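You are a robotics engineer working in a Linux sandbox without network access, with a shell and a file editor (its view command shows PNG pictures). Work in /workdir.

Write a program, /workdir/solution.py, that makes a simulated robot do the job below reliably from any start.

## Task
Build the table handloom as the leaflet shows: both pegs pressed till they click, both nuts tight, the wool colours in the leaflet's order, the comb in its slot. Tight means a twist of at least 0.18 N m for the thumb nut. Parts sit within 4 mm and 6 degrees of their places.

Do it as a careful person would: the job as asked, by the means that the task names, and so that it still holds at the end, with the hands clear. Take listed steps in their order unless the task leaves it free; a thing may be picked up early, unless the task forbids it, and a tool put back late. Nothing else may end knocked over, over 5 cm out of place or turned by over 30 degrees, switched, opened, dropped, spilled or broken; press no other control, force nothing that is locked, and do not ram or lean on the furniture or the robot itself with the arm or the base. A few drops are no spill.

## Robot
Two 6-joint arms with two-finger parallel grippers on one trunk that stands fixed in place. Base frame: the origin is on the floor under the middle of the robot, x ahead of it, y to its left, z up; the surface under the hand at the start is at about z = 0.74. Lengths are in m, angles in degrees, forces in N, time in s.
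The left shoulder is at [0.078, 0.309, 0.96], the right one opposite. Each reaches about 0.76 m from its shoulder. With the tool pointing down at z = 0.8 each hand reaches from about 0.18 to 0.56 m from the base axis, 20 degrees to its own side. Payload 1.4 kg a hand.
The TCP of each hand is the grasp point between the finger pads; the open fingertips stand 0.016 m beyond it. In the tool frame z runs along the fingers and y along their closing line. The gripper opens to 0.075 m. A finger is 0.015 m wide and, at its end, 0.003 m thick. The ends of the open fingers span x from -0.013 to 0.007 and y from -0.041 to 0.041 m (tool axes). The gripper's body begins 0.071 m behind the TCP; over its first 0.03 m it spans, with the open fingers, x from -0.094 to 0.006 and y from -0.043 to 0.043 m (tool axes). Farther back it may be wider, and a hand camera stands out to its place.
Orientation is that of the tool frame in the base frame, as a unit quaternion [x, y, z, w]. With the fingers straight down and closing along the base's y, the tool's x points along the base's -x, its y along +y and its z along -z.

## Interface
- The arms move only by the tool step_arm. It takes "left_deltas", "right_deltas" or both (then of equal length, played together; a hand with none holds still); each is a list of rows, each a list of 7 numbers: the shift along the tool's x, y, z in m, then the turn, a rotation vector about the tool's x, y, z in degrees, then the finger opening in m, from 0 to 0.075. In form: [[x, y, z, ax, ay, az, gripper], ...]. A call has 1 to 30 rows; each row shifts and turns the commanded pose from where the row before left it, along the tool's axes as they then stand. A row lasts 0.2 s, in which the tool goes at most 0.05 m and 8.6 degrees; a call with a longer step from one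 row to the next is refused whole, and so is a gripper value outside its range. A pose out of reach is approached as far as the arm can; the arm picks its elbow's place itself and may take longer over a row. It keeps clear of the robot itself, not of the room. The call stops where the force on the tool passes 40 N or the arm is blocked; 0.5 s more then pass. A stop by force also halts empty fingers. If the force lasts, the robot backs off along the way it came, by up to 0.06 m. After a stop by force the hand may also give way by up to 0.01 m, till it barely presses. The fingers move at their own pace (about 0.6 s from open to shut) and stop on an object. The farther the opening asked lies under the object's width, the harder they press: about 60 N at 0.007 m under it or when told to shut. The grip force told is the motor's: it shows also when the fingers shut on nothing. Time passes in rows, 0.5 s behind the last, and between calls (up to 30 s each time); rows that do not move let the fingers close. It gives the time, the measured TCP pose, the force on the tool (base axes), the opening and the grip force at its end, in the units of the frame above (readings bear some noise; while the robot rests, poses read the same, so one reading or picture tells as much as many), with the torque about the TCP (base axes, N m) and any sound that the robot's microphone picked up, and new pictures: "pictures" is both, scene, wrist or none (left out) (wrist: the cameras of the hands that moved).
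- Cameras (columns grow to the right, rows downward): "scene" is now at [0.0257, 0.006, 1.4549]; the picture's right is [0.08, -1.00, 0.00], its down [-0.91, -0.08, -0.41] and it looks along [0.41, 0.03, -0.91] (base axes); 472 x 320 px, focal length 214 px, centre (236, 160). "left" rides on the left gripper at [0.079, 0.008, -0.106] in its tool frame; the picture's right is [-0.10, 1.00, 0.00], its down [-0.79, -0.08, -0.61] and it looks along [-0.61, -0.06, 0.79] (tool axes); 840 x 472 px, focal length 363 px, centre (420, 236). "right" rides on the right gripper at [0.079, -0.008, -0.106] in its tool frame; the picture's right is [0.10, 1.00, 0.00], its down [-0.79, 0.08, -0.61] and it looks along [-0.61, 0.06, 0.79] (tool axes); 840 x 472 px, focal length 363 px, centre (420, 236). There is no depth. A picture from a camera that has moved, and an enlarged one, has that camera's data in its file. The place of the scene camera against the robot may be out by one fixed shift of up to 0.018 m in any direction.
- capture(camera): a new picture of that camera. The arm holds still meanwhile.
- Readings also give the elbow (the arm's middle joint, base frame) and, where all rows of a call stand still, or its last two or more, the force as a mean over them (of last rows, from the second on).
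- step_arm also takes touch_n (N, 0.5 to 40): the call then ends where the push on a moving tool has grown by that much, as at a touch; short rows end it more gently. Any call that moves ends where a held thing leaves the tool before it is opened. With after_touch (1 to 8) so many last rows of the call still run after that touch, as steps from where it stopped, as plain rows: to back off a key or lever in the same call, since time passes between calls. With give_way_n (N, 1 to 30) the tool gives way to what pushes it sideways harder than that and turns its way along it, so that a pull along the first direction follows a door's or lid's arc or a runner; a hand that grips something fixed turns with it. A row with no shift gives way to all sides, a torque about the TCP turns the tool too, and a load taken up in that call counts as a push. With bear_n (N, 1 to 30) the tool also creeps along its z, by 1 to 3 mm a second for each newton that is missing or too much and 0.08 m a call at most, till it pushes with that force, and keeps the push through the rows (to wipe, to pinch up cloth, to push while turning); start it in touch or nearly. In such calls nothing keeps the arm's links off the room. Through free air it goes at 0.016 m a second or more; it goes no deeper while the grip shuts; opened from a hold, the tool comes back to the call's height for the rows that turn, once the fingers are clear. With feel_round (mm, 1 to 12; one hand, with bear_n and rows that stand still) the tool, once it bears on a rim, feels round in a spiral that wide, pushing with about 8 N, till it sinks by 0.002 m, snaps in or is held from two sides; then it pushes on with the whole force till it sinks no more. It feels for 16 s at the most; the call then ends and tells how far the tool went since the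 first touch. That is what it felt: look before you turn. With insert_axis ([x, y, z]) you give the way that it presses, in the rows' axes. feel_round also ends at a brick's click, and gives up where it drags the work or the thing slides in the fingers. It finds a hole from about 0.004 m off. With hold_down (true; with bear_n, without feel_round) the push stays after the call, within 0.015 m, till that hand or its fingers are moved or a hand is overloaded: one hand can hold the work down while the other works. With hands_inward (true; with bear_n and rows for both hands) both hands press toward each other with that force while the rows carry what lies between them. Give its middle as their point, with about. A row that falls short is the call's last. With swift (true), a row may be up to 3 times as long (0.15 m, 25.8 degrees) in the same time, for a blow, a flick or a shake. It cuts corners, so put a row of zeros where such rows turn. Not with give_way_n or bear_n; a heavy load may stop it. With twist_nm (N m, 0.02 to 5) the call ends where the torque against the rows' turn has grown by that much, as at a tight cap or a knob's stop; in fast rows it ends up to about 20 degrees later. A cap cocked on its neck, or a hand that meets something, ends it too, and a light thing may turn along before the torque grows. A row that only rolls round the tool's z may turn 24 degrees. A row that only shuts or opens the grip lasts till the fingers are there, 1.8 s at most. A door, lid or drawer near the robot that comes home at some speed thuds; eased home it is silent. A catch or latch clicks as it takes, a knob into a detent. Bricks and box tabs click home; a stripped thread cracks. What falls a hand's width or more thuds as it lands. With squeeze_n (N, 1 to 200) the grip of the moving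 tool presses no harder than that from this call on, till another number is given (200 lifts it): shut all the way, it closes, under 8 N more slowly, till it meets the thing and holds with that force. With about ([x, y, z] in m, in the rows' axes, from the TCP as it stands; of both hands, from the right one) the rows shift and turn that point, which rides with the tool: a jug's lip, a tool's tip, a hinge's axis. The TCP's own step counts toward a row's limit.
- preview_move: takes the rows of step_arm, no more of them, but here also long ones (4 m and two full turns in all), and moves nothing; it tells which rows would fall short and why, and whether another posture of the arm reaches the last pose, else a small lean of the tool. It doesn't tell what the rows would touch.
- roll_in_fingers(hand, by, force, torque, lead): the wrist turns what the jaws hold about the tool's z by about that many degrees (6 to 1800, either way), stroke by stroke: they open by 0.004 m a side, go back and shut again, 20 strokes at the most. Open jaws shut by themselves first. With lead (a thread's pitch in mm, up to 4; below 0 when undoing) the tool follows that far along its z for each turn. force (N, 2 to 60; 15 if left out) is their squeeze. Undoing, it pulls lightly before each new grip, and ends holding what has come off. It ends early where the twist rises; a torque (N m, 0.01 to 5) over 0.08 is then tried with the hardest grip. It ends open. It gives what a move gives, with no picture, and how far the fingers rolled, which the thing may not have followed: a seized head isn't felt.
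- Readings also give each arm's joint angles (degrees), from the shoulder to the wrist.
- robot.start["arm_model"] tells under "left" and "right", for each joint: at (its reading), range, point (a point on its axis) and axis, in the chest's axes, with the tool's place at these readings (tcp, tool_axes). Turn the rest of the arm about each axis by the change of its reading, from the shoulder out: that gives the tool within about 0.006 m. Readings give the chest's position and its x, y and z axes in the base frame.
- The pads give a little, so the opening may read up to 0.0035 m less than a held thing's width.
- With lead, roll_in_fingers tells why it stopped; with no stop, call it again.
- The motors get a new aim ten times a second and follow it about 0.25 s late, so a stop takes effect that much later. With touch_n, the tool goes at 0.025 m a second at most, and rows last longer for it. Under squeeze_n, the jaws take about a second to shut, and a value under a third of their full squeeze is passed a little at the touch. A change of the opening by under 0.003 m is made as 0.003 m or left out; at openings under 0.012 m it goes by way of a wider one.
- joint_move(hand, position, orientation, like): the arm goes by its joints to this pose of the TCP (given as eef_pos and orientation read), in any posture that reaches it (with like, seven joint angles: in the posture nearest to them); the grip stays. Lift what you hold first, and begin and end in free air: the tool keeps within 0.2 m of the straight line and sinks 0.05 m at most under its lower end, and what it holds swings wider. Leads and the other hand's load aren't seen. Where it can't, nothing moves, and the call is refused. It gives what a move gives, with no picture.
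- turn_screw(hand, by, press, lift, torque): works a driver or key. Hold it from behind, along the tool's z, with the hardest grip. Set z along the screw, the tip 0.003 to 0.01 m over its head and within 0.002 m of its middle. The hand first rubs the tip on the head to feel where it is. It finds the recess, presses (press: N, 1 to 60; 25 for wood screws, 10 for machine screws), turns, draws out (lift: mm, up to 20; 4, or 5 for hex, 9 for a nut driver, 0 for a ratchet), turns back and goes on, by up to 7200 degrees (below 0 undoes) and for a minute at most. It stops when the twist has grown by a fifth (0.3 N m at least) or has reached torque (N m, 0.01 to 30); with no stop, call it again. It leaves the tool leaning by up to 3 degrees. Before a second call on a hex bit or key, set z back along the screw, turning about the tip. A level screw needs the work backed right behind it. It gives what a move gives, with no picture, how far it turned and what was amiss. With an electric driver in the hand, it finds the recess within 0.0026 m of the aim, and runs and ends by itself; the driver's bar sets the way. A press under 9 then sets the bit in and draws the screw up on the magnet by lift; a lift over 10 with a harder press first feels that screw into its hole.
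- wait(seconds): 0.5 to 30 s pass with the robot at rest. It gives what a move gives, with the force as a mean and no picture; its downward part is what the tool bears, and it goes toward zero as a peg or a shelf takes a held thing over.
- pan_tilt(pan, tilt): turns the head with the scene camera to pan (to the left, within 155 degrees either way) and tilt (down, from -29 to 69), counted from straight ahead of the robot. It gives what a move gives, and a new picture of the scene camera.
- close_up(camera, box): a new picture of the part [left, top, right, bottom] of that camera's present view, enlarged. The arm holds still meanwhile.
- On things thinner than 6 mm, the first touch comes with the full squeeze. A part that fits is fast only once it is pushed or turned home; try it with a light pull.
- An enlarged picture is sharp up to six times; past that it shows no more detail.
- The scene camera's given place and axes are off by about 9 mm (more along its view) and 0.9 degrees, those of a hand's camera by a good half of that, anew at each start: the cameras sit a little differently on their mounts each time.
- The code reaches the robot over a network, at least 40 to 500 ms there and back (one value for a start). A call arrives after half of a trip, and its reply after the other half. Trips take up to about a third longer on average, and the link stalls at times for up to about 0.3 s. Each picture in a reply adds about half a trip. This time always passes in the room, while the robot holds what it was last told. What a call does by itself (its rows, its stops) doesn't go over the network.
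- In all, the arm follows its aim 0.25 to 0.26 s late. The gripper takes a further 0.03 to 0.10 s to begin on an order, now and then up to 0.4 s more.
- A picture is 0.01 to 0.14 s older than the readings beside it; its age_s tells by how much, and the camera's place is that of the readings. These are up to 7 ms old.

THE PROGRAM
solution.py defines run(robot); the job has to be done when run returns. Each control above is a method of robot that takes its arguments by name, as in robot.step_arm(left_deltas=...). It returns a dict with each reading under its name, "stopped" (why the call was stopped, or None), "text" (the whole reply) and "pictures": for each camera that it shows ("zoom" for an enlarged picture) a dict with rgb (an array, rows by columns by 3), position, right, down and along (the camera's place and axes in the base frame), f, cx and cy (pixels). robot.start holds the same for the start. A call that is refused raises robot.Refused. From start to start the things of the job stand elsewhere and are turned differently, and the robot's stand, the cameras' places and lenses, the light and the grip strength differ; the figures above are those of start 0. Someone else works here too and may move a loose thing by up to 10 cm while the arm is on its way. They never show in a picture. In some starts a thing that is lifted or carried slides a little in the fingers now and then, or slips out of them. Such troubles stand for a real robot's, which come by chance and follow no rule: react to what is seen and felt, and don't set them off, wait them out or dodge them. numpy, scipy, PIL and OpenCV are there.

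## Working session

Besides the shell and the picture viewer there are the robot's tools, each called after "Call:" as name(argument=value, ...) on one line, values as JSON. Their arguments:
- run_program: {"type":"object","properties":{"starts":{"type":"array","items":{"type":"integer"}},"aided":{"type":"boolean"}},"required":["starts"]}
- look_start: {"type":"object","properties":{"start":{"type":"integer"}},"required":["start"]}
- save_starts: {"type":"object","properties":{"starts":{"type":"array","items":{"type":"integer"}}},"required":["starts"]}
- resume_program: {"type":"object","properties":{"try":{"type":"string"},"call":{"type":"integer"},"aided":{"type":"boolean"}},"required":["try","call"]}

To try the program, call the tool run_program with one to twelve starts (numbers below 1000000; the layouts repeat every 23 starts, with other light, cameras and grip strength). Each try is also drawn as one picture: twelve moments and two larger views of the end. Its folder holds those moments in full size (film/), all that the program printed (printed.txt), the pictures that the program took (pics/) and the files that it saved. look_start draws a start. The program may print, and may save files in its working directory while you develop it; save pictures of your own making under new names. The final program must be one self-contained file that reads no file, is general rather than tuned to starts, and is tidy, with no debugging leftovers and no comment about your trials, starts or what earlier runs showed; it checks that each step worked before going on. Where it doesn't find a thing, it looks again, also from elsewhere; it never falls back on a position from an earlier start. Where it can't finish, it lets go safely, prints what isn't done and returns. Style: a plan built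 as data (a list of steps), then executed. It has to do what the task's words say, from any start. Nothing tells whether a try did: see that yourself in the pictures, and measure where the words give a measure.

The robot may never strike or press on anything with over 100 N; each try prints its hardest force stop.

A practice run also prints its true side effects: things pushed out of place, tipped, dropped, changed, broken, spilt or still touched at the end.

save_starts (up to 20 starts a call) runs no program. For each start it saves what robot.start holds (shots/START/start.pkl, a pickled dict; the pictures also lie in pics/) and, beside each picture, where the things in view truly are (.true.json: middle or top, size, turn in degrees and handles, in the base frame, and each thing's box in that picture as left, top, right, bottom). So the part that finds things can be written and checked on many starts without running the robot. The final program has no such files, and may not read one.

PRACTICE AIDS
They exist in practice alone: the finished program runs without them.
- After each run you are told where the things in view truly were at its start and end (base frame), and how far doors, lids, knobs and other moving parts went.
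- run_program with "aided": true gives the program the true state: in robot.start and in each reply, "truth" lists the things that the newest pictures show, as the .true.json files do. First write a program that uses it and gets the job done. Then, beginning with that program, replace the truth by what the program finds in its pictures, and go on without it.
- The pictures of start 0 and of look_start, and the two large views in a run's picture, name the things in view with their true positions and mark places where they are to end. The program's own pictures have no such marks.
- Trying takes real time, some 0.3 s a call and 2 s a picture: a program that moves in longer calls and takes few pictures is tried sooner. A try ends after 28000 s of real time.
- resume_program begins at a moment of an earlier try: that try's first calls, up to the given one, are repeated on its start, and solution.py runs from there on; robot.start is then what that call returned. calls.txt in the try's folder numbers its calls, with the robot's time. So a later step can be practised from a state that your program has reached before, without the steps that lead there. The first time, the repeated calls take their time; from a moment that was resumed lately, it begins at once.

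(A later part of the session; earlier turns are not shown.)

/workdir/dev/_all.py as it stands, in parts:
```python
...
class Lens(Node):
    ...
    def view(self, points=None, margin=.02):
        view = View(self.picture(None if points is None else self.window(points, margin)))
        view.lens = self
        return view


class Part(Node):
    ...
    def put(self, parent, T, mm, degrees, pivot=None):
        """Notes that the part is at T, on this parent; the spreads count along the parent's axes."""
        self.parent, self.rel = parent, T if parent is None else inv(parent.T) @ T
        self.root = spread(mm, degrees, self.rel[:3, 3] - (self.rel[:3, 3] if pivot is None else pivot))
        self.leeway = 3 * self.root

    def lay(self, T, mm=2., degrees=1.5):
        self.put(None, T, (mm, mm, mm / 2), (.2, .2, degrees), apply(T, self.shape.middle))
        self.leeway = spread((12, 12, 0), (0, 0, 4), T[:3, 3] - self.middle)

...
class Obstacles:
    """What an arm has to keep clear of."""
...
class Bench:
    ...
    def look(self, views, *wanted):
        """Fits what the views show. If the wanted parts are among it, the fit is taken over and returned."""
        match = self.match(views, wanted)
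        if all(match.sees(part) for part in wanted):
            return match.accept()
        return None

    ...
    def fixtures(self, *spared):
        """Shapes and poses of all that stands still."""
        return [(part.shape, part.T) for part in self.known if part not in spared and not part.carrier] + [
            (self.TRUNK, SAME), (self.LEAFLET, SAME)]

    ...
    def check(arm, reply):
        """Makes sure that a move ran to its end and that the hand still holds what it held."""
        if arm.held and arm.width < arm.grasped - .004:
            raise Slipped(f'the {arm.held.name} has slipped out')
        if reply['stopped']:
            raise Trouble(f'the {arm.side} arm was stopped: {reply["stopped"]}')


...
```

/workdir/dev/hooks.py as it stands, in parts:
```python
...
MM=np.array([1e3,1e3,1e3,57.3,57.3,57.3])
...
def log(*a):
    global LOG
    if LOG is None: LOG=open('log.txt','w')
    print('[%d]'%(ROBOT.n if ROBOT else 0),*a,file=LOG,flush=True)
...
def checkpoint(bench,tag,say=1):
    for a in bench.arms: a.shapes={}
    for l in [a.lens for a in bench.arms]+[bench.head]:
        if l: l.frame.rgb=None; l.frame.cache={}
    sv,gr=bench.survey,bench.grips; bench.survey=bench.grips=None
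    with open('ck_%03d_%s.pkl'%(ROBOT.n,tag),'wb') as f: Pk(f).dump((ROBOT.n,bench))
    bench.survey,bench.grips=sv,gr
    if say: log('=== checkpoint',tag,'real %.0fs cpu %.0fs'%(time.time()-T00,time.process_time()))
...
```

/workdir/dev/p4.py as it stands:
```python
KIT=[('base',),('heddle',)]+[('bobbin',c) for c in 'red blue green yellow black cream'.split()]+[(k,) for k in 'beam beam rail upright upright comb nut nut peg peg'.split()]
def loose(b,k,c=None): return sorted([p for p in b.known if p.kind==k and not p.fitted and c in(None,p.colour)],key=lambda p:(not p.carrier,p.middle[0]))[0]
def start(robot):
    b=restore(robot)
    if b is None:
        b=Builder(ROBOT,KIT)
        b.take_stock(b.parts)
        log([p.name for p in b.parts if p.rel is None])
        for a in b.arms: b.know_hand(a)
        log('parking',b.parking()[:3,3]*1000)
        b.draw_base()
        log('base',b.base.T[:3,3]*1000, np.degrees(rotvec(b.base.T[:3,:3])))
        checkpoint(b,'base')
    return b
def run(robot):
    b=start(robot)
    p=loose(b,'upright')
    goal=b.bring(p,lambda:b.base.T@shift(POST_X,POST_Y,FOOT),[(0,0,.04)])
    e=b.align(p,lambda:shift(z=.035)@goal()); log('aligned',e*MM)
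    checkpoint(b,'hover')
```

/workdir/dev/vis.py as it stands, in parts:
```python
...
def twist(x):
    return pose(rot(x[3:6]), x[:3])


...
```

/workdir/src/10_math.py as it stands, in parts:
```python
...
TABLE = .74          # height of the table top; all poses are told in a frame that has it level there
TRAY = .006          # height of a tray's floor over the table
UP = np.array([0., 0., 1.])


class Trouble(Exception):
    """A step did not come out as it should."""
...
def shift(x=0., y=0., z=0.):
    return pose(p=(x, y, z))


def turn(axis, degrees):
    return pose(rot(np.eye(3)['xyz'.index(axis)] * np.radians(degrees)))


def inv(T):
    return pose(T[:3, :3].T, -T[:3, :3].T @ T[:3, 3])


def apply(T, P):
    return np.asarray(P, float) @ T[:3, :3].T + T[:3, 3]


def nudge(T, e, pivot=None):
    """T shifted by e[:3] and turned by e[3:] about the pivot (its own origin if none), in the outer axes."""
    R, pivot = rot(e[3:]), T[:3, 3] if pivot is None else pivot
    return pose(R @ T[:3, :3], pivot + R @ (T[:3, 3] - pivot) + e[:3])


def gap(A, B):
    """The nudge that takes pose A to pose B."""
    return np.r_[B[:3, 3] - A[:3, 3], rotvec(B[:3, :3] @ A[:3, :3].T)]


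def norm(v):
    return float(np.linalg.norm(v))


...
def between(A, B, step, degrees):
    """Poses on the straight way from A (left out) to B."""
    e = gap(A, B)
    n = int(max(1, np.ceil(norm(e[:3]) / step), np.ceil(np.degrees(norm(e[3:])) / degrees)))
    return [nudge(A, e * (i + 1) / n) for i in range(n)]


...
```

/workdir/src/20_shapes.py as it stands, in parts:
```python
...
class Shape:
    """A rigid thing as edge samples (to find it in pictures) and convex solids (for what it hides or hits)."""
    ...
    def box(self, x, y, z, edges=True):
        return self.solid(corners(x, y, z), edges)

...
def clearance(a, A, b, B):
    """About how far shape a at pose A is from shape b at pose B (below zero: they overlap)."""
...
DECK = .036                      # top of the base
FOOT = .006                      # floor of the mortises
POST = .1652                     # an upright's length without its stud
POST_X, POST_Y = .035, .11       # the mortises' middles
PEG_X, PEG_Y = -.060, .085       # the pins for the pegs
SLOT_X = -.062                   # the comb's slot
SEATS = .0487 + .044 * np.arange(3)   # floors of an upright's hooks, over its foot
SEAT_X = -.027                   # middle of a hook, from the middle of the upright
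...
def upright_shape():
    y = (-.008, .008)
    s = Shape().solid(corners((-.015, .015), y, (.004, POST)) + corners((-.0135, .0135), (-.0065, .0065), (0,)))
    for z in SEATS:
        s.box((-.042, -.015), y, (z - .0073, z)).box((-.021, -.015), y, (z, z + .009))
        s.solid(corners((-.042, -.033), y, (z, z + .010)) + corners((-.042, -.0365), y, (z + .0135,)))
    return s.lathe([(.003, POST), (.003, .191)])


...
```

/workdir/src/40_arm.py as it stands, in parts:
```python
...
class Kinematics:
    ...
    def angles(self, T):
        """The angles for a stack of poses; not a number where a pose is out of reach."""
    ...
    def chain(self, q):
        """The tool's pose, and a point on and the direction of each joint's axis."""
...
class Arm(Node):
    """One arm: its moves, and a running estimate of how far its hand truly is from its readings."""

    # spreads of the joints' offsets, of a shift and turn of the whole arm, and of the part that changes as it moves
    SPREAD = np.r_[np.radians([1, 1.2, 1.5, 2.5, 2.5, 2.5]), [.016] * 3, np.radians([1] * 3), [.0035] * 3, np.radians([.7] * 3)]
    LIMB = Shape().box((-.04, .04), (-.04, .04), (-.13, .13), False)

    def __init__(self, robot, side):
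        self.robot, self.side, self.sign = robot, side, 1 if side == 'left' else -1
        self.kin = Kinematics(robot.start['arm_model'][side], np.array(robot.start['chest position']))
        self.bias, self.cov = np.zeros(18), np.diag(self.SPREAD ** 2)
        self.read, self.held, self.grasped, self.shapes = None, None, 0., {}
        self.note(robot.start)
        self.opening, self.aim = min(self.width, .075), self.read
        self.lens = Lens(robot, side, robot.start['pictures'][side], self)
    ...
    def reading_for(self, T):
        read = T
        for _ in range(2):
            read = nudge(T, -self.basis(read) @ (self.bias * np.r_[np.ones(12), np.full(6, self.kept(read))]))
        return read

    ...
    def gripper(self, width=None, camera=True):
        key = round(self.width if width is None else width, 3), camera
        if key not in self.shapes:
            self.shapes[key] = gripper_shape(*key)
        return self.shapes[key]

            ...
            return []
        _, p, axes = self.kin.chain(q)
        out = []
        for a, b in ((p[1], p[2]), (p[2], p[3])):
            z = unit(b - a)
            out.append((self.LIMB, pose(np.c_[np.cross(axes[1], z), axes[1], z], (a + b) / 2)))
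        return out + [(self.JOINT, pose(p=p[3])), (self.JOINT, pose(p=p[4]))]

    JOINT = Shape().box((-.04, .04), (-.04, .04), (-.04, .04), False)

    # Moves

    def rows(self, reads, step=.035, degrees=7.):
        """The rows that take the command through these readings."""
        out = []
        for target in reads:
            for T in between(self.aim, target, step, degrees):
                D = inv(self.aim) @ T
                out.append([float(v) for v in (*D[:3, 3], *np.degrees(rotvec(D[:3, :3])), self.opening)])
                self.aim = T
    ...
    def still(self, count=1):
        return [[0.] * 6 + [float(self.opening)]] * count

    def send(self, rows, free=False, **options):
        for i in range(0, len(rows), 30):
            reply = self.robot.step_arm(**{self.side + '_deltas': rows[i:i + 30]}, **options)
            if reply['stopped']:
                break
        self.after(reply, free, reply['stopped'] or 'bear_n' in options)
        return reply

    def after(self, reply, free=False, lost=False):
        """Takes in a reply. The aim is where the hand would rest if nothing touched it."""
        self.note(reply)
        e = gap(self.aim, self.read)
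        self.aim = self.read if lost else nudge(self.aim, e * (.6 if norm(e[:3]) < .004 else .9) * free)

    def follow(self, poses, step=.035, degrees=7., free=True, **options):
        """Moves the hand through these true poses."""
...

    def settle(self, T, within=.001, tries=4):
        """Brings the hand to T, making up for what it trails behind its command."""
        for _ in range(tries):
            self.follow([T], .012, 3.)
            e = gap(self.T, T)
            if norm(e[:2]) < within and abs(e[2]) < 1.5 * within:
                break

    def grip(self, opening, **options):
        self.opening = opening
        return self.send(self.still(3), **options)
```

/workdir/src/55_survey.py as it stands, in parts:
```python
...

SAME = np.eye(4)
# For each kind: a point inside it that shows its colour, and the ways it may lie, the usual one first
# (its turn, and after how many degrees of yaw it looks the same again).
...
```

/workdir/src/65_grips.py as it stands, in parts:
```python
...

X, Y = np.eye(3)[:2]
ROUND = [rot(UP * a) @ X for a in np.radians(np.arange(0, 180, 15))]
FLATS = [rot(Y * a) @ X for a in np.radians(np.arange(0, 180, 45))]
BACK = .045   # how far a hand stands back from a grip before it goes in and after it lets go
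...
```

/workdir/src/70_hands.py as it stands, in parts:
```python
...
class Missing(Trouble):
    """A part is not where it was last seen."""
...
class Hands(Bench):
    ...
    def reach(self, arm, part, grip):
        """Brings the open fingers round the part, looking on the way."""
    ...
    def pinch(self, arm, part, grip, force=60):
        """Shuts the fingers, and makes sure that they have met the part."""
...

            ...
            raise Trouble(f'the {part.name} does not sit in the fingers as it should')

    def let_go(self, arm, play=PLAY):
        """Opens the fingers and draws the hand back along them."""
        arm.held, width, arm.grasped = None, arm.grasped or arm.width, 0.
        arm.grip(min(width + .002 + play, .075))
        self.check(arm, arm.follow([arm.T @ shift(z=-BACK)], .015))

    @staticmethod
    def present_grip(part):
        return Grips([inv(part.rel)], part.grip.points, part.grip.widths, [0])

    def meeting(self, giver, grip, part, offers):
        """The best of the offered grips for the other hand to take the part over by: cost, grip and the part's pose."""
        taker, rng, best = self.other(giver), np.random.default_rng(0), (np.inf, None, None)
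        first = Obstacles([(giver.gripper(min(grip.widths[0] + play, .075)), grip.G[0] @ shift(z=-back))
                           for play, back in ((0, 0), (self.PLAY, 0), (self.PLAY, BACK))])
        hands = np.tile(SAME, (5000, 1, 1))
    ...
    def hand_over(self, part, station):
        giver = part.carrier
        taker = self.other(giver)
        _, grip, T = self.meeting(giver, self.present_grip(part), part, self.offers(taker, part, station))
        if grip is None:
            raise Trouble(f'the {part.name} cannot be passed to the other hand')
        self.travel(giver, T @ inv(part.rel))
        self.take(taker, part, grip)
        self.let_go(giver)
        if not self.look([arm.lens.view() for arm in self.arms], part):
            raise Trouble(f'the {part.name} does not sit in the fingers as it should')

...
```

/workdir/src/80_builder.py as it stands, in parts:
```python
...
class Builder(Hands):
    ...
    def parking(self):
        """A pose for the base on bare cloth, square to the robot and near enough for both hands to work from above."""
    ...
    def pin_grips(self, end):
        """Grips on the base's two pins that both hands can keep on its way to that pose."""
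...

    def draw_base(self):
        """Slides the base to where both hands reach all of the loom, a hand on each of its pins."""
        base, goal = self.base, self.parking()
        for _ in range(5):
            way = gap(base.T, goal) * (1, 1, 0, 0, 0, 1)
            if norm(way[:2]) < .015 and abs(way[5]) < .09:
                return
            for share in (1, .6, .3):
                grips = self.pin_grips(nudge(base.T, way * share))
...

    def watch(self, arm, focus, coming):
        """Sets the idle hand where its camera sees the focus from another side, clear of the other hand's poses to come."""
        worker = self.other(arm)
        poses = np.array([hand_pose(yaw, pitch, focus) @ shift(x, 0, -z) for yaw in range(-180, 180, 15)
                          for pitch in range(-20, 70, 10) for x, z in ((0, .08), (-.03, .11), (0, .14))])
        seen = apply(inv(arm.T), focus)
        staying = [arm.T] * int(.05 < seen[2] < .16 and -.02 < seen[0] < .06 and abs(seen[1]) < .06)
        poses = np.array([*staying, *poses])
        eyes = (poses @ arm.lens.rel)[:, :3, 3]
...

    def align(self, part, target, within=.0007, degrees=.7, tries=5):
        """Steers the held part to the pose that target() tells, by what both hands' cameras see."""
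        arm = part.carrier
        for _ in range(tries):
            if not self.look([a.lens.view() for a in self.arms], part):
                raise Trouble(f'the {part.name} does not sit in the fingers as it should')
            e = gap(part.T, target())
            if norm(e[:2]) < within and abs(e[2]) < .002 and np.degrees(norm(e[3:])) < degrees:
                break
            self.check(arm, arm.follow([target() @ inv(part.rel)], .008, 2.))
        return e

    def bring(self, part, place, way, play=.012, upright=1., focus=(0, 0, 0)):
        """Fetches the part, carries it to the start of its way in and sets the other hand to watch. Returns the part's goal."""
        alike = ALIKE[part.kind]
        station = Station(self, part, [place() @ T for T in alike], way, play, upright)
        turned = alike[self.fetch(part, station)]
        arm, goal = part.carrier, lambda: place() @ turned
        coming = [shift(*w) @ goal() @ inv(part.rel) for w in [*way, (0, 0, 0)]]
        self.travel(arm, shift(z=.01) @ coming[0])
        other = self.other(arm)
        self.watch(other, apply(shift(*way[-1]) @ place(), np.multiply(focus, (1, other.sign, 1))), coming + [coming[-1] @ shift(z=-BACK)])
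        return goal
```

```bash
cd /workdir; python - <<'E'
p='src/20_shapes.py'; s=open(p).read()
s=s.replace("FOOT = .006  ","FOOT = .007  ").replace("POST = .1652 ","POST = .1662 ").replace("SEATS = .0487","SEATS = .0497").replace("(.003, .191)","(.003, .192)").replace("y, (.004, POST))","y, (.005, POST))")
open(p,'w').write(s)
p='src/40_arm.py'; s=open(p).read()
a=s.index("    def settle("); b=s.index("    def grip(")
s=s[:a]+'''    def settle(self, T, within=.001, tries=4, point=SAME):
        """Brings the hand to T, making up for what it trails behind its command. What counts is a point that it carries."""
        for _ in range(tries):
            self.follow([T], .012, 3.)
            e = gap(self.T @ point, T @ point)
            if norm(e[:2]) < within and abs(e[2]) < 2.5 * within:
                break

    def press(self, T, point, force, step=.008):
        """With the hand held at T by what it touches, presses at that point with that force, and with no twist."""
        read = self.reading_for(T)
        q = self.kin.angles(read)
        rest, points, axes = self.kin.chain(q)
        pushed = self.kin.chain(q + np.cross(axes, point - T[:3, 3] + read[:3, 3] - points) @ force / self.STIFFNESS)[0]
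        return self.send(self.rows([nudge(read, gap(rest, pushed))], step, 2.) + self.still(2))

'''+s[b:]
s=s.replace('''    LIMB = Shape().box((-.04, .04), (-.04, .04), (-.13, .13), False)
''','''    STIFFNESS = np.array([70, 60, 60, 10, 10, 10])   # of the joints, in N m for each radian
    LIMB = Shape().box((-.04, .04), (-.04, .04), (-.13, .13), False)
    JOINT = Shape().box((-.04, .04), (-.04, .04), (-.04, .04), False)
''').replace('''
    JOINT = Shape().box((-.04, .04), (-.04, .04), (-.04, .04), False)

    # Moves''','''
    # Moves''')
open(p,'w').write(s)
p='src/55_survey.py'; s=open(p).read(); s=s.replace("SAME = np.eye(4)\n",""); open(p,'w').write(s)
p='src/10_math.py'; s=open(p).read(); s=s.replace("UP = np.array([0., 0., 1.])\n","X, Y, UP = np.eye(3)\nSAME = np.eye(4)\n"); open(p,'w').write(s)
p='src/65_grips.py'; s=open(p).read(); s=s.replace("X, Y = np.eye(3)[:2]\n",""); open(p,'w').write(s)
p='src/70_hands.py'; s=open(p).read()
a=s.index("    def let_go("); b=s.index("    @staticmethod\n    def present_grip")
s=s[:a]+'''    def let_go(self, arm, part):
        """Opens the fingers as far as there is room, and draws the hand back along them."""
        width, arm.held, arm.grasped = arm.width + .001, None, 0.
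        other = self.other(arm)
        obstacles, away = Obstacles(self.fixtures(part) + [(other.gripper(), other.T)]), arm.T @ shift(z=-BACK)
        openings = np.minimum(width + np.array([.028, .02, .014, .01, .007]), .075)
        arm.grip(max(openings, key=lambda w: min((w - width) / 2, obstacles.clearance([(arm.gripper(w), T) for T in (arm.T, away)]))))
        self.check(arm, arm.follow([away], .012))

'''+s[b:]
s=s.replace("self.let_go(giver)","self.let_go(giver, part)")
open(p,'w').write(s)
p='src/80_builder.py'; s=open(p).read()
a=s.index("    def draw_base("); b=s.index("    def watch(")
s=s[:a]+'''    def both(self, paths):
        """Moves both hands at once, through as many poses each."""
        reply = self.robot.step_arm(**{arm.side + '_deltas': arm.rows([arm.reading_for(T) for T in path], .05, 8.5)
                                       for arm, path in zip(self.arms, paths)})
        for arm in self.arms:
            arm.after(reply, lost=reply['stopped'])
            self.check(arm, reply)

    def slide_base(self, goal):
        """With a hand on each pin, slides the base to the goal, and eases off again."""
        base = self.base
        holds, aim = [inv(base.T) @ arm.T for arm in self.arms], base.T
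        for _ in range(3):
            way = gap(base.T, goal) * (1, 1, 0, 0, 0, 1)
            if norm(way[:2]) > .004 or abs(way[5]) > .02:
                path = between(aim, nudge(aim, way), .012, 2)
                self.both([[T @ G for T in path] for G in holds])
                left, right = (apply(arm.T @ inv(G), (PEG_X, arm.sign * PEG_Y, 0)) for arm, G in zip(self.arms, holds))
                x, y, _ = left - right
                base.lay(shift(*(left + right)[:2] / 2, TABLE) @ turn('z', np.degrees(np.arctan2(-x, y))) @ shift(-PEG_X), 3, 2)
                aim = path[-1]
        self.both([[nudge(aim @ G, gap(aim @ G, arm.T) * k) for k in (.3, .6, .9)] for arm, G in zip(self.arms, holds)])

    def draw_base(self):
        """Brings the base to where both hands reach all of the loom."""
        base, goal = self.base, self.parking()
        for _ in range(5):
            way = gap(base.T, goal) * (1, 1, 0, 0, 0, 1)
            if norm(way[:2]) < .015 and abs(way[5]) < .09:
                return
            for share in (1, .6, .3):
                end = nudge(base.T, way * share)
                grips = self.pin_grips(end)
                if all(grips):
                    break
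            else:
                raise Trouble('the base cannot be reached')
            for arm, grip in zip(self.arms, grips):
                self.reach(arm, base, grip)
                self.pinch(arm, base, grip, 30)
            self.slide_base(end)
            for arm in self.arms:
                self.let_go(arm, base)
            if not self.look([arm.lens.view() for arm in self.arms], base):
                raise Missing(base)
            base.lay(base.T, 1, .7)
        raise Trouble('the base does not come along')

'''+s[b:]
a=s.index("    def align("); b=s.index("    def bring(")
s=s[:a]+'''    def offset(self, part, goal):
        """Looks with both hands' cameras, and tells how far the held part is from its goal."""
        if not self.look([arm.lens.view() for arm in self.arms], part):
            raise Trouble(f'the {part.name} does not sit in the fingers as it should')
        return gap(goal(), part.T)

    def align(self, part, goal, way, within=.0006, tries=3):
        """Steers the held part to its goal, shifted by the way."""
        arm = part.carrier
        for nth in range(tries + 1):
            e = self.offset(part, goal) - np.r_[way, 0, 0, 0]
            if nth == tries or norm(e[:2]) < 1.4 * within and abs(e[2]) < 3 * within and norm(e[3:]) < 20 * within:
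                return e
            arm.settle(shift(*way) @ goal() @ inv(part.rel), within, 6, part.rel)

    def enter(self, part, goal, rim, depth):
        """Lowers the held part by that depth past the rim. Where it lands on the rim, it is eased across to the hole."""
        arm, trim = part.carrier, np.zeros(6)
        self.check(arm, arm.follow([shift(z=rim - depth) @ goal() @ inv(part.rel)], .002, 1., free=False))
        for force in np.minimum(.6 * np.arange(1, 10), 3):
            e = self.offset(part, goal)
            log('      enter', e * MM, force)
            if e[2] < rim - .6 * depth:
                return True
            if norm(e[:2]) > .005:
                break
            trim -= e * (1, 1, 0, .5, .5, .5)
            T = shift(z=e[2] - .002) @ goal()
            self.check(arm, arm.press(nudge(T, trim) @ inv(part.rel), T[:3, 3], -UP * force, .004))
        self.check(arm, arm.follow([shift(z=rim + .008) @ goal() @ inv(part.rel)], .006, 2., free=False))
        return False

    def insert(self, part, goal, rim, depth=.005):
        self.align(part, goal, UP * (rim + .008), .0015, 1)
        for _ in range(4):
            self.align(part, goal, UP * (rim + .003))
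            if self.enter(part, goal, rim, depth):
                return
        raise Trouble(f'the {part.name} does not go in')

    def lower(self, part, goal, height, forces):
        """Brings the held part down to that height over its goal, pressing with these forces in turn where it sticks."""
        arm = part.carrier
        self.check(arm, arm.follow([shift(z=height) @ goal() @ inv(part.rel)], .004, 1., free=False))
        for force in forces:
            self.check(arm, arm.press(shift(z=gap(goal(), part.T)[2]) @ goal() @ inv(part.rel), part.T[:3, 3], -UP * force))
            e = self.offset(part, goal)
            log('      lower', e * MM, force, arm.force)
            if e[2] < height + .0012:
                break
        self.check(arm, arm.follow([arm.T], .01, 2., free=False))
        return e[2] < height + .0012

'''+s[b:]
open(p,'w').write(s)
E
cat > dev/p5.py <<'E'
def release(b,p,parent):
    arm=p.carrier; p.put(parent,p.T,.5,.6); p.fitted=True
    b.let_go(arm,p)
    b.look([a.lens.view() for a in b.arms],p)
def upright(b,k):
    p=loose(b,'upright')
    goal=b.bring(p,lambda:b.base.T@shift(POST_X,k*POST_Y,FOOT),[(0,0,.04)])
    b.insert(p,goal,DECK-FOOT)
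    assert b.lower(p,goal,0,(2,4,7))
    release(b,p,b.base); log('upright',gap(goal(),p.T)*MM)
    checkpoint(b,'upright')
def peg(b,k):
    p=loose(b,'peg')
    goal=b.bring(p,lambda:b.base.T@shift(PEG_X,k*PEG_Y,DECK),[(0,0,.03)],upright=10)
    checkpoint(b,'pegheld')
    b.insert(p,goal,.018)
    b.lower(p,goal,0,(3,6,10,15,20,25,30))
    release(b,p,b.base); log('peg',gap(goal(),p.T)*MM)
    checkpoint(b,'peg')
def run(robot):
    b=start(robot)
    upright(b,1); upright(b,-1); peg(b,1); peg(b,-1)
E
python dev/build.py dev/p4.py dev/p5.py
```

```text
(no output)
```

Call:
run_program(starts=[0,1], aided=true)

```text
start 0: the program crashed; ended at 300 s after 166 calls; force stops 0; side effects: loom post0 is still touched; picture: runs/018_start0/film.png
truly, at the start (base frame, m): loom base middle [0.548, 0.055, 0.767], turned -99.0 degrees; warp beam middle [0.501, -0.165, 0.757], turned -1.0 degrees; red heddle rod middle [0.501, -0.212, 0.754], turned -1.0 degrees; warp beam middle [0.5, -0.258, 0.757], turned -1.0 degrees; loom upright middle [0.547, 0.465, 0.754], turned -93.0 degrees; loom upright middle [0.537, 0.377, 0.754], turned -93.0 degrees; bobbin rail middle [0.489, 0.286, 0.766], turned -7.0 degrees; red wool bobbin middle [0.604, -0.314, 0.764], turned -91.0 degrees; blue wool bobbin middle [0.444, -0.311, 0.764], turned -91.0 degrees; cream wool bobbin middle [0.523, -0.373, 0.764], turned -91.0 degrees; green wool bobbin middle [0.603, -0.374, 0.764], turned -91.0 degrees; yellow wool bobbin middle [0.443, -0.372, 0.764], turned -91.0 degrees; black wool bobbin middle [0.524, -0.312, 0.764], turned -91.0 degrees; small beating comb middle [0.371, 0.392, 0.755], turned 173.0 degrees; warping peg middle [0.364, -0.31, 0.77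], turned -91.0 degrees; thumb nut middle [0.369, 0.496, 0.755], turned -97.0 degrees
truly, at the end (base frame, m): loom base middle [0.368, 0.021, 0.767], turned -92.0 degrees; warp beam middle [0.501, -0.165, 0.757], turned -1.0 degrees; red heddle rod middle [0.501, -0.212, 0.754], turned -1.0 degrees; warp beam middle [0.5, -0.258, 0.757], turned -1.0 degrees; loom upright middle [0.388, -0.089, 0.893], turned -92.0 degrees; loom upright middle [0.393, 0.13, 0.843], turned -92.0 degrees; bobbin rail middle [0.489, 0.286, 0.766], turned -7.0 degrees; red wool bobbin middle [0.604, -0.314, 0.764], turned -91.0 degrees; blue wool bobbin middle [0.444, -0.311, 0.764], turned -91.0 degrees; cream wool bobbin middle [0.523, -0.373, 0.764], turned -91.0 degrees; green wool bobbin middle [0.603, -0.374, 0.764], turned -91.0 degrees; yellow wool bobbin middle [0.443, -0.372, 0.764], turned -91.0 degrees; black wool bobbin middle [0.524, -0.312, 0.764], turned -91.0 degrees; small beating comb middle [0.371, 0.392, 0.755], turned 173.0 degrees; warping peg middle [0.364, -0.31, 0.77], turned -91.0 degrees; thumb nut middle [0.369, 0.496, 0.755], turned -97.0 degrees
Traceback (most recent call last):
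  File "solution.py", line 1830, in run
    upright(b,1); upright(b,-1); peg(b,1); peg(b,-1)
                  ~~~~~~~^^^^^^
  File "solution.py", line 1815, in upright
    goal=b.bring(p,lambda:b.base.T@shift(POST_X,k*POST_Y,FOOT),[(0,0,.04)])
  File "solution.py", line 1693, in bring
    self.watch(other, apply(shift(*way[-1]) @ place(), np.multiply(focus, (1, other.sign, 1))), coming + [coming[-1] @ shift(z=-BACK)])
    ~~~~~~~~~~^^^^^^^^^^^^^^^^^^^^^^^^^^^^^^^^^^^^^^^^^^^^^^^^^^^^^^^^^^^^^^^^^^^^^^^^^^^^^^^^^^^^^^^^^^^^^^^^^^^^^^^^^^^^^^^^^^^^^^^^^
  File "solution.py", line 1626, in watch
    raise Trouble('the work cannot be watched')
<run_path>.Trouble: the work cannot be watched

start 1: the program crashed; ended at 275 s after 148 calls; force stops 0; side effects: loom post1 is still touched; picture: runs/018_start1/film.png
truly, at the start (base frame, m): loom base middle [0.526, 0.107, 0.767], turned -63.0 degrees; warp beam middle [0.465, -0.117, 0.757], turned -1.0 degrees; red heddle rod middle [0.464, -0.163, 0.754], turned -1.0 degrees; warp beam middle [0.463, -0.21, 0.757], turned -1.0 degrees; loom upright middle [0.551, 0.519, 0.754], turned -86.0 degrees; loom upright middle [0.55, 0.431, 0.754], turned -86.0 degrees; bobbin rail middle [0.513, 0.335, 0.766], turned -1.0 degrees; red wool bobbin middle [0.566, -0.266, 0.764], turned -91.0 degrees; blue wool bobbin middle [0.406, -0.263, 0.764], turned -91.0 degrees; cream wool bobbin middle [0.485, -0.325, 0.764], turned -91.0 degrees; green wool bobbin middle [0.565, -0.327, 0.764], turned -91.0 degrees; yellow wool bobbin middle [0.405, -0.323, 0.764], turned -91.0 degrees; black wool bobbin middle [0.486, -0.264, 0.764], turned -91.0 degrees; small beating comb middle [0.384, 0.427, 0.755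], turned 179.0 degrees; warping peg middle [0.326, -0.261, 0.77], turned -91.0 degrees; thumb nut middle [0.37, 0.53, 0.755], turned -91.0 degrees
truly, at the end (base frame, m): loom base middle [0.375, 0.072, 0.767], turned -92.0 degrees; warp beam middle [0.465, -0.117, 0.757], turned -1.0 degrees; red heddle rod middle [0.464, -0.163, 0.754], turned -1.0 degrees; warp beam middle [0.463, -0.21, 0.757], turned -1.0 degrees; loom upright middle [0.4, 0.181, 0.843], turned -92.0 degrees; loom upright middle [0.395, -0.037, 0.89], turned -91.0 degrees; bobbin rail middle [0.513, 0.335, 0.766], turned -1.0 degrees; red wool bobbin middle [0.566, -0.266, 0.764], turned -91.0 degrees; blue wool bobbin middle [0.406, -0.263, 0.764], turned -91.0 degrees; cream wool bobbin middle [0.485, -0.325, 0.764], turned -91.0 degrees; green wool bobbin middle [0.565, -0.327, 0.764], turned -91.0 degrees; yellow wool bobbin middle [0.405, -0.323, 0.764], turned -91.0 degrees; black wool bobbin middle [0.486, -0.264, 0.764], turned -91.0 degrees; small beating comb middle [0.384, 0.427, 0.755], turned 179.0 degrees; warping peg middle [0.326, -0.261, 0.77], turned -91.0 degrees; thumb nut middle [0.37, 0.53, 0.755], turned -91.0 degrees
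Traceback (most recent call last):
  File "solution.py", line 1830, in run
    upright(b,1); upright(b,-1); peg(b,1); peg(b,-1)
                  ~~~~~~~^^^^^^
  File "solution.py", line 1815, in upright
    goal=b.bring(p,lambda:b.base.T@shift(POST_X,k*POST_Y,FOOT),[(0,0,.04)])
  File "solution.py", line 1693, in bring
    self.watch(other, apply(shift(*way[-1]) @ place(), np.multiply(focus, (1, other.sign, 1))), coming + [coming[-1] @ shift(z=-BACK)])
    ~~~~~~~~~~^^^^^^^^^^^^^^^^^^^^^^^^^^^^^^^^^^^^^^^^^^^^^^^^^^^^^^^^^^^^^^^^^^^^^^^^^^^^^^^^^^^^^^^^^^^^^^^^^^^^^^^^^^^^^^^^^^^^^^^^^
  File "solution.py", line 1626, in watch
    raise Trouble('the work cannot be watched')
<run_path>.Trouble: the work cannot be watched
```

```bash
cd /workdir; for s in 0 1; do grep -E "enter|lower|===|heard|FAILED|\] (upright|peg|base|parking)|stopp" runs/018_start$s/log.txt | cut -c1-200; done
```

```text
[11]       left[ 8.6 -4.  -0.4 -0.   2.8  0.5] base[-0.4 -0.1 -0.1 -0.   0.  -0.4]
[13]       left[ 2.9  2.7  0.   0.9 -0.1  0.3] base[ 0.1 -0.1  0.4  0.   0.   0.3]
[15]       right[11.9 -7.4  6.2 -2.6 -3.1 -1.7] base[-0.2 -2.2 -0.9  0.1 -0.   0.9]
[19]       right[-4.3  4.4 -4.6 -1.1 -1.2  0.1] base[ 0.3  0.2  0.1  0.1  0.1 -0.4]
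[19] parking [378.  21. 740.]
[25]       left[ 0.  -2.2  1.2  0.4  0.1  0.3] base[-0.3  0.5  0.3 -0.1  0.  -0.3]
[27]       left[-0.1 -0.6  0.   0.   0.  -0.2] base[-0.1  0.3 -0.  -0.  -0.   0. ]
[35]       right[ 0.3  0.8 -1.4 -0.5 -0.8  0. ] base[ 0.5 -0.5 -0.3  0.1 -0.   0.2]
[37]       right[-1.4  1.4 -0.5 -0.1 -0.1  0.2] base[ 0.1 -0.5 -0.   0.  -0.1  0.1]
[52]       left[ 1.8  0.3 -1.8  0.3 -0.5  0.1] right[ 1.3 -2.4  1.4 -0.2 -0.9 -0.3] base[ 1.4 -0.  -0.  -0.   0.   0.1]
[52] base [379.3  17.3 740. ] [-0.   0.  -1.6]
[52] === checkpoint base real 66s cpu 21s
[56]       left[-0.1 -1.4 -1.  -0.4  0.3  0. ] upright[-0.1  0.5 -0.1  0.  -0.   0.1]
[58]       left[ 0.3 -0.2  0.5 -0.1 -0.1 -0. ] upright[-0.1 -0.   0.   0.   0.   0. ]
[65]       left[-0.3 -0.6 -1.4 -0.1  0.  -0. ] upright[-0.5 -0.2 -0.5 -0.1  0.1 -0.1]
[72]       left[ 0.3 -0.3 -1.4  0.5  0.2 -0.2] right[ 0.4  1.3  1.  -0.   0.9  0.1] base[ 0.  -0.  -0.   0.  -0.1  0.1] upright[ 0.  -0.1 -0.1 -0.2 -0.1  0. ]
[75]       left[-0.2  0.5  0.2 -0.  -0.   0. ] right[ 1.1 -0.7  0.  -0.1  0.2 -0.2] base[-0.1  0.  -0.   0.  -0.  -0.1] upright[ 0.1 -0.  -0.2 -0.1  0.1 -0. ]
[83]       left[ 0.3  0.1  2.2  0.2  0.  -0. ] right[ 0.   0.7 -1.1 -0.1  0.2 -0. ] base[ 0.  -0.1 -0.  -0.  -0.   0.1] upright[ 0.2 -1.1  0.   0.4 -0.  -0.3]
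[90]       left[ 0.5  0.6 -1.2 -0.  -0.1  0.2] right[-0.6  0.2 -2.2 -0.3 -0.3 -0.4] base[ 0.1  0.1 -0.  -0.   0.  -0.1] upright[-0.1 -0.1 -0.1 -0.1  0.1 -0.2]
[94]       left[-0.  -0.1 -0.1  0.  -0.  -0. ] right[-0.1 -0.1 -0.4 -0.1  0.1 -0.1] base[ 0.1  0.1 -0.   0.  -0.   0. ] upright[-0.2 -0.   0.1 -0.1 -0.1 -0.1]
[96]       left[ 0. -0. -0.  0.  0. -0.] right[-0.   0.1  0.  -0.  -0.  -0. ] base[ 0.  0.  0.  0. -0.  0.] upright[ 0.1 -0.  -0.  -0.   0.  -0. ]
[104]       left[ 0.  -0.2 -0.1 -0.  -0.  -0. ] right[-0.4  0.4  0.1 -0.   0.1  0.1] base[ 0.1 -0.  -0.   0.   0.  -0. ] upright[-0.1  0.1  0.2 -0.  -0.1  0. ]
[112]       left[ 0.3 -0.   0.2  0.   0.  -0.1] right[-1.3  0.5 -0.4  0.1  0.1  0.1] base[ 0.2  0.1  0.1  0.  -0.  -0.1] upright[ 0.   0.   0.2  0.   0.1 -0. ]
[120]       left[-0.2 -0.2 -0.2 -0.   0.   0. ] right[ 0.8 -0.3  0.4 -0.1 -0.1 -0.1] base[-0.1  0.  -0.  -0.   0.   0. ] upright[-0.   0.  -0.1 -0.  -0.1 -0. ]
[123]       left[ 0.1 -0.1  0.2  0.   0.  -0. ] right[-1.   0.4 -1.3  0.   0.   0.1] base[ 0.1 -0.1  0.  -0.   0.  -0. ] upright[-0.1  0.   0.1 -0.  -0.1 -0. ]
[123]       enter [ 0.6 -0.2 23.4  0.1 -0.1 -0. ] 0.6
[127]       left[ 0.1 -0.2 -0.1 -0.  -0.  -0. ] right[-0.   0.5  1.   0.1  0.   0. ] base[ 0.1 -0.  -0.  -0.  -0.  -0. ] upright[-0.   0.   0.1  0.  -0.   0. ]
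[127]       lower [ 0.   0.1 -0.7  0.2 -0.1  0.1] 2 [0.8 0.6 1. ]
[132]       left[ 0.1  0.   0.1  0.  -0.  -0. ] right[-0.7 -0.2 -0.6 -0.1 -0.  -0. ] base[ 0.1 -0.  -0.  -0.   0.1 -0.1] upright[ 0.1 -0.1 -0.4 -0.   0.3  0.1]
[132] upright [ 0.3  0.8 -0.6  0.4  0.1  0.4]
[132] === checkpoint upright real 137s cpu 28s
[135]       left[-0.6 -1.2 -0.8 -0.5  0.2 -0.1] upright[ 0.1  0.2  0.2 -0.  -0.   0. ]
[138]       left[-0.3  1.6 -0.6 -0.  -0.1  0. ] upright[ 0.2 -0.   0.1  0.  -0.  -0.2]
[144]       left[-0.1 -0.2 -0.1 -0.   0.3 -0. ] upright[-0.2 -0.1  0.4  0.1 -0.  -0.1]
[153]       left[ 0.4  1.2 -2.5  0.3  0.2  0.1] right[ 1.4 -0.4  0.5  0.4  0.1 -0.4] base[-0.1 -0.  -0.   0.  -0.   0.1] upright[ 0.  -0.   0.1 -0.2 -0.   0.1]
[156]       left[ 0.4  0.1  0.5  0.1  0.  -0.1] right[-0.  -0.3  0.1 -0.   0.1  0.1] base[-0.1  0.  -0.   0.  -0.  -0. ] upright[-0.   0.   0.1 -0.  -0.   0. ]
[164]       left[-1.1 -1.  -0.1 -0.   0.  -0.1] right[ 0.5  0.3 -0.4  0.   0.  -0. ] base[ 0.1 -0.   0.  -0.   0.   0.1] upright[ 0.4  0.5 -0.5 -0.2  0.2  0.1]
[11]       left[ 2.4 -9.9  2.4  1.2 -2.1 -2.5] base[ 0.4 -0.  -0.2 -0.  -0.  -0.2]
[13]       left[-0.7 -2.4  0.9  0.4 -0.2  0.1] base[ 0.1 -0.   0.1  0.1 -0.   0.2]
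[15]       right[ -3.1 -15.7   6.1   1.5  -5.8  -0.1] base[ 1.1  0.4  0.3 -0.   0.1 -0.2]
[19]       right[-2.8 -1.1 -8.   0.1  0.4  0.6] base[-0.8 -1.7 -0.1  0.1  0.   0.3]
[19] parking [375.  60. 740.]
[25]       left[ 0.9 -1.8 -1.   0.1 -0.1  0. ] base[-0.2  0.8  0.3 -0.  -0.  -0.2]
[27]       left[-0.1 -0.4  0.4 -0.  -0.1 -0.1] base[ 0.2  0.2 -0.  -0.  -0.   0. ]
[35]       right[-0.6 -1.7 -1.3 -0.2 -0.3  0. ] base[ 0.6  0.1  0.  -0.  -0.   0.3]
[38]       right[-1.2 -0.2 -0.6 -0.   0.   0.1] base[ 0.1 -0.2  0.1 -0.   0.  -0. ]
[52]       left[-0.6 -1.8  0.6  0.1 -0.2 -0. ] right[-2.   0.2  2.5  0.3 -0.1  0.1] base[-1.1 -1.  -0.1 -0.   0.1 -0.1]
[52] base [374.8  55.4 739.9] [-0.1  0.  -2.2]
[52] === checkpoint base real 65s cpu 20s
[55]       left[ 0.  -1.4 -2.2 -0.5  0.2 -0.4] upright[ 7.  -0.9  0.6  0.   0.  -0.2]
[58]       left[-0.6  1.  -0.3 -0.3 -0.1  0.1] upright[-0.1  0.2  0.1  0.  -0.  -0.1]
[65]       left[-0.5  0.4 -0.2  0.1  0.1 -0. ] upright[-0.3 -0.6 -0.8 -0.3  0.2 -0.4]
[72]       left[-1.3 -1.8  0.5  0.4 -0.  -0.2] right[ 0.6  1.7  1.6 -0.2 -0.3 -0.2] base[-0.1  0.1 -0.  -0.  -0.  -0.1] upright[ 1.3  0.9 -4.3  0.2  4.9  1. ]
[75]       left[ 0.1 -0.1  0.1  0.   0.  -0. ] right[-0.6  0.1 -0.  -0.  -0.2  0.1] base[-0.   0.1  0.  -0.  -0.  -0.1] upright[ 0.1  0.  -0.4  0.   0.1  0. ]
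[84]       left[-1.2 -0.4  1.  -0.2  0.  -0. ] right[ 0.9 -0.1 -0.5 -0.2  0.  -0.1] base[-0.  -0.   0.   0.  -0.   0.1] upright[-1.9 -0.   1.4 -0.1 -0.4 -0.1]
[90]       left[ 0.6  0.1 -0.2  0.3 -0.1 -0.1] right[ 0.  -0.8 -3.3 -0.4 -0.1 -0.3] base[ 0.  -0.1  0.  -0.   0.  -0. ] upright[-0.1 -0.1  0.1  0.   0.3 -0.1]
[93]       left[ 0.2 -0.1  0.   0.   0.  -0.1] right[-0.4 -0.3  0.   0.  -0.   0.2] base[ 0.   0.2  0.1  0.   0.  -0.1] upright[-0.   0.   0.  -0.1  0.  -0. ]
[95]       left[ 0. -0.  0.  0.  0. -0.] right[ 0. -0.  0. -0.  0.  0.] base[-0. -0. -0.  0.  0. -0.] upright[-0.   0.   0.1 -0.  -0.   0. ]
[100]       left[-0.  -0.   0.2  0.   0.   0. ] right[-0.7  0.2 -0.5  0.   0.   0. ] base[ 0.1 -0.   0.  -0.   0.   0.1] upright[ 0.1 -0.  -0.2  0.   0.1  0. ]
[103]       left[-0.1 -0.1 -0.1 -0.  -0.  -0. ] right[ 0.3 -0.4  0.5 -0.  -0.  -0. ] base[ 0.   0.1 -0.   0.   0.   0. ] upright[-0.3  0.   0.4  0.  -0.3  0. ]
[103]       enter [-0.1  0.6 27.8  0.1  0.  -0.2] 0.6
[106]       left[ 0.  -0.1 -0.  -0.   0.  -0. ] right[ 0.1  0.3 -0.3  0.1 -0.  -0. ] base[-0.  -0.1  0.  -0.  -0.   0. ] upright[-0.   0.  -0.1 -0.   0.  -0. ]
[106]       enter [ 0.   0.1 23.8  0.  -0.  -0. ] 1.2
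[110]       left[ 0.  -0.1 -0.  -0.  -0.  -0. ] right[-0.7  0.1  0.1  0.1  0.   0.1] base[ 0.1 -0.  -0.  -0.  -0.  -0.1] upright[-0.1 -0.1  0.1  0.1  0.  -0. ]
[110]       lower [ 0.1  0.2  0.3 -0.2 -0.3  0.2] 2 [ 0.2  1.7 -0.4]
[115]       left[-0.   0.1  0.3  0.  -0.   0. ] right[-1.1  1.  -0.5 -0.3 -0.  -0. ] base[ 0.1  0.   0.   0.1  0.1 -0.1] upright[ 0.9 -0.5 -1.4  0.9  0.2  0.3]
[115] upright [ 0.1  1.6 -0.3  0.6 -0.1  0.5]
[115] === checkpoint upright real 126s cpu 27s
[118]       left[ 1.1 -2.2 -1.1 -0.3  0.1 -0.1] upright[-0.2 -0.2 -0.1  0.  -0.   0.2]
[120]       left[-0.3  0.1 -0.1 -0.1  0.   0. ] upright[ 0.1  0.   0.   0.  -0.  -0.1]
[127]       left[ 0.1  0.9 -0.8  0.   0.1  0. ] upright[-0.4 -0.4 -0.1  0.2 -0.1 -0.3]
[136]       left[-0.1  0.7  1.3  0.4  0.1  0.3] right[ 1.7 -0.1  0.5 -0.2 -0.2  0.1] upright[ 0.   0.1  0.1 -0.1 -0.   0.1]
[139]       left[-0.1  0.2  0.2  0.   0.   0. ] right[ 0.1 -0.1  0.8 -0.  -0.1  0.1] upright[-0.  -0.  -0.1 -0.   0.  -0. ]
[147]       left[-0.7 -1.   1.3  0.   0.1 -0. ] right[ 0.2  0.9 -0.8  0.1 -0.2 -0.3] upright[ 0.6 -0.6 -1.2  0.3  0.4  0.2]
```

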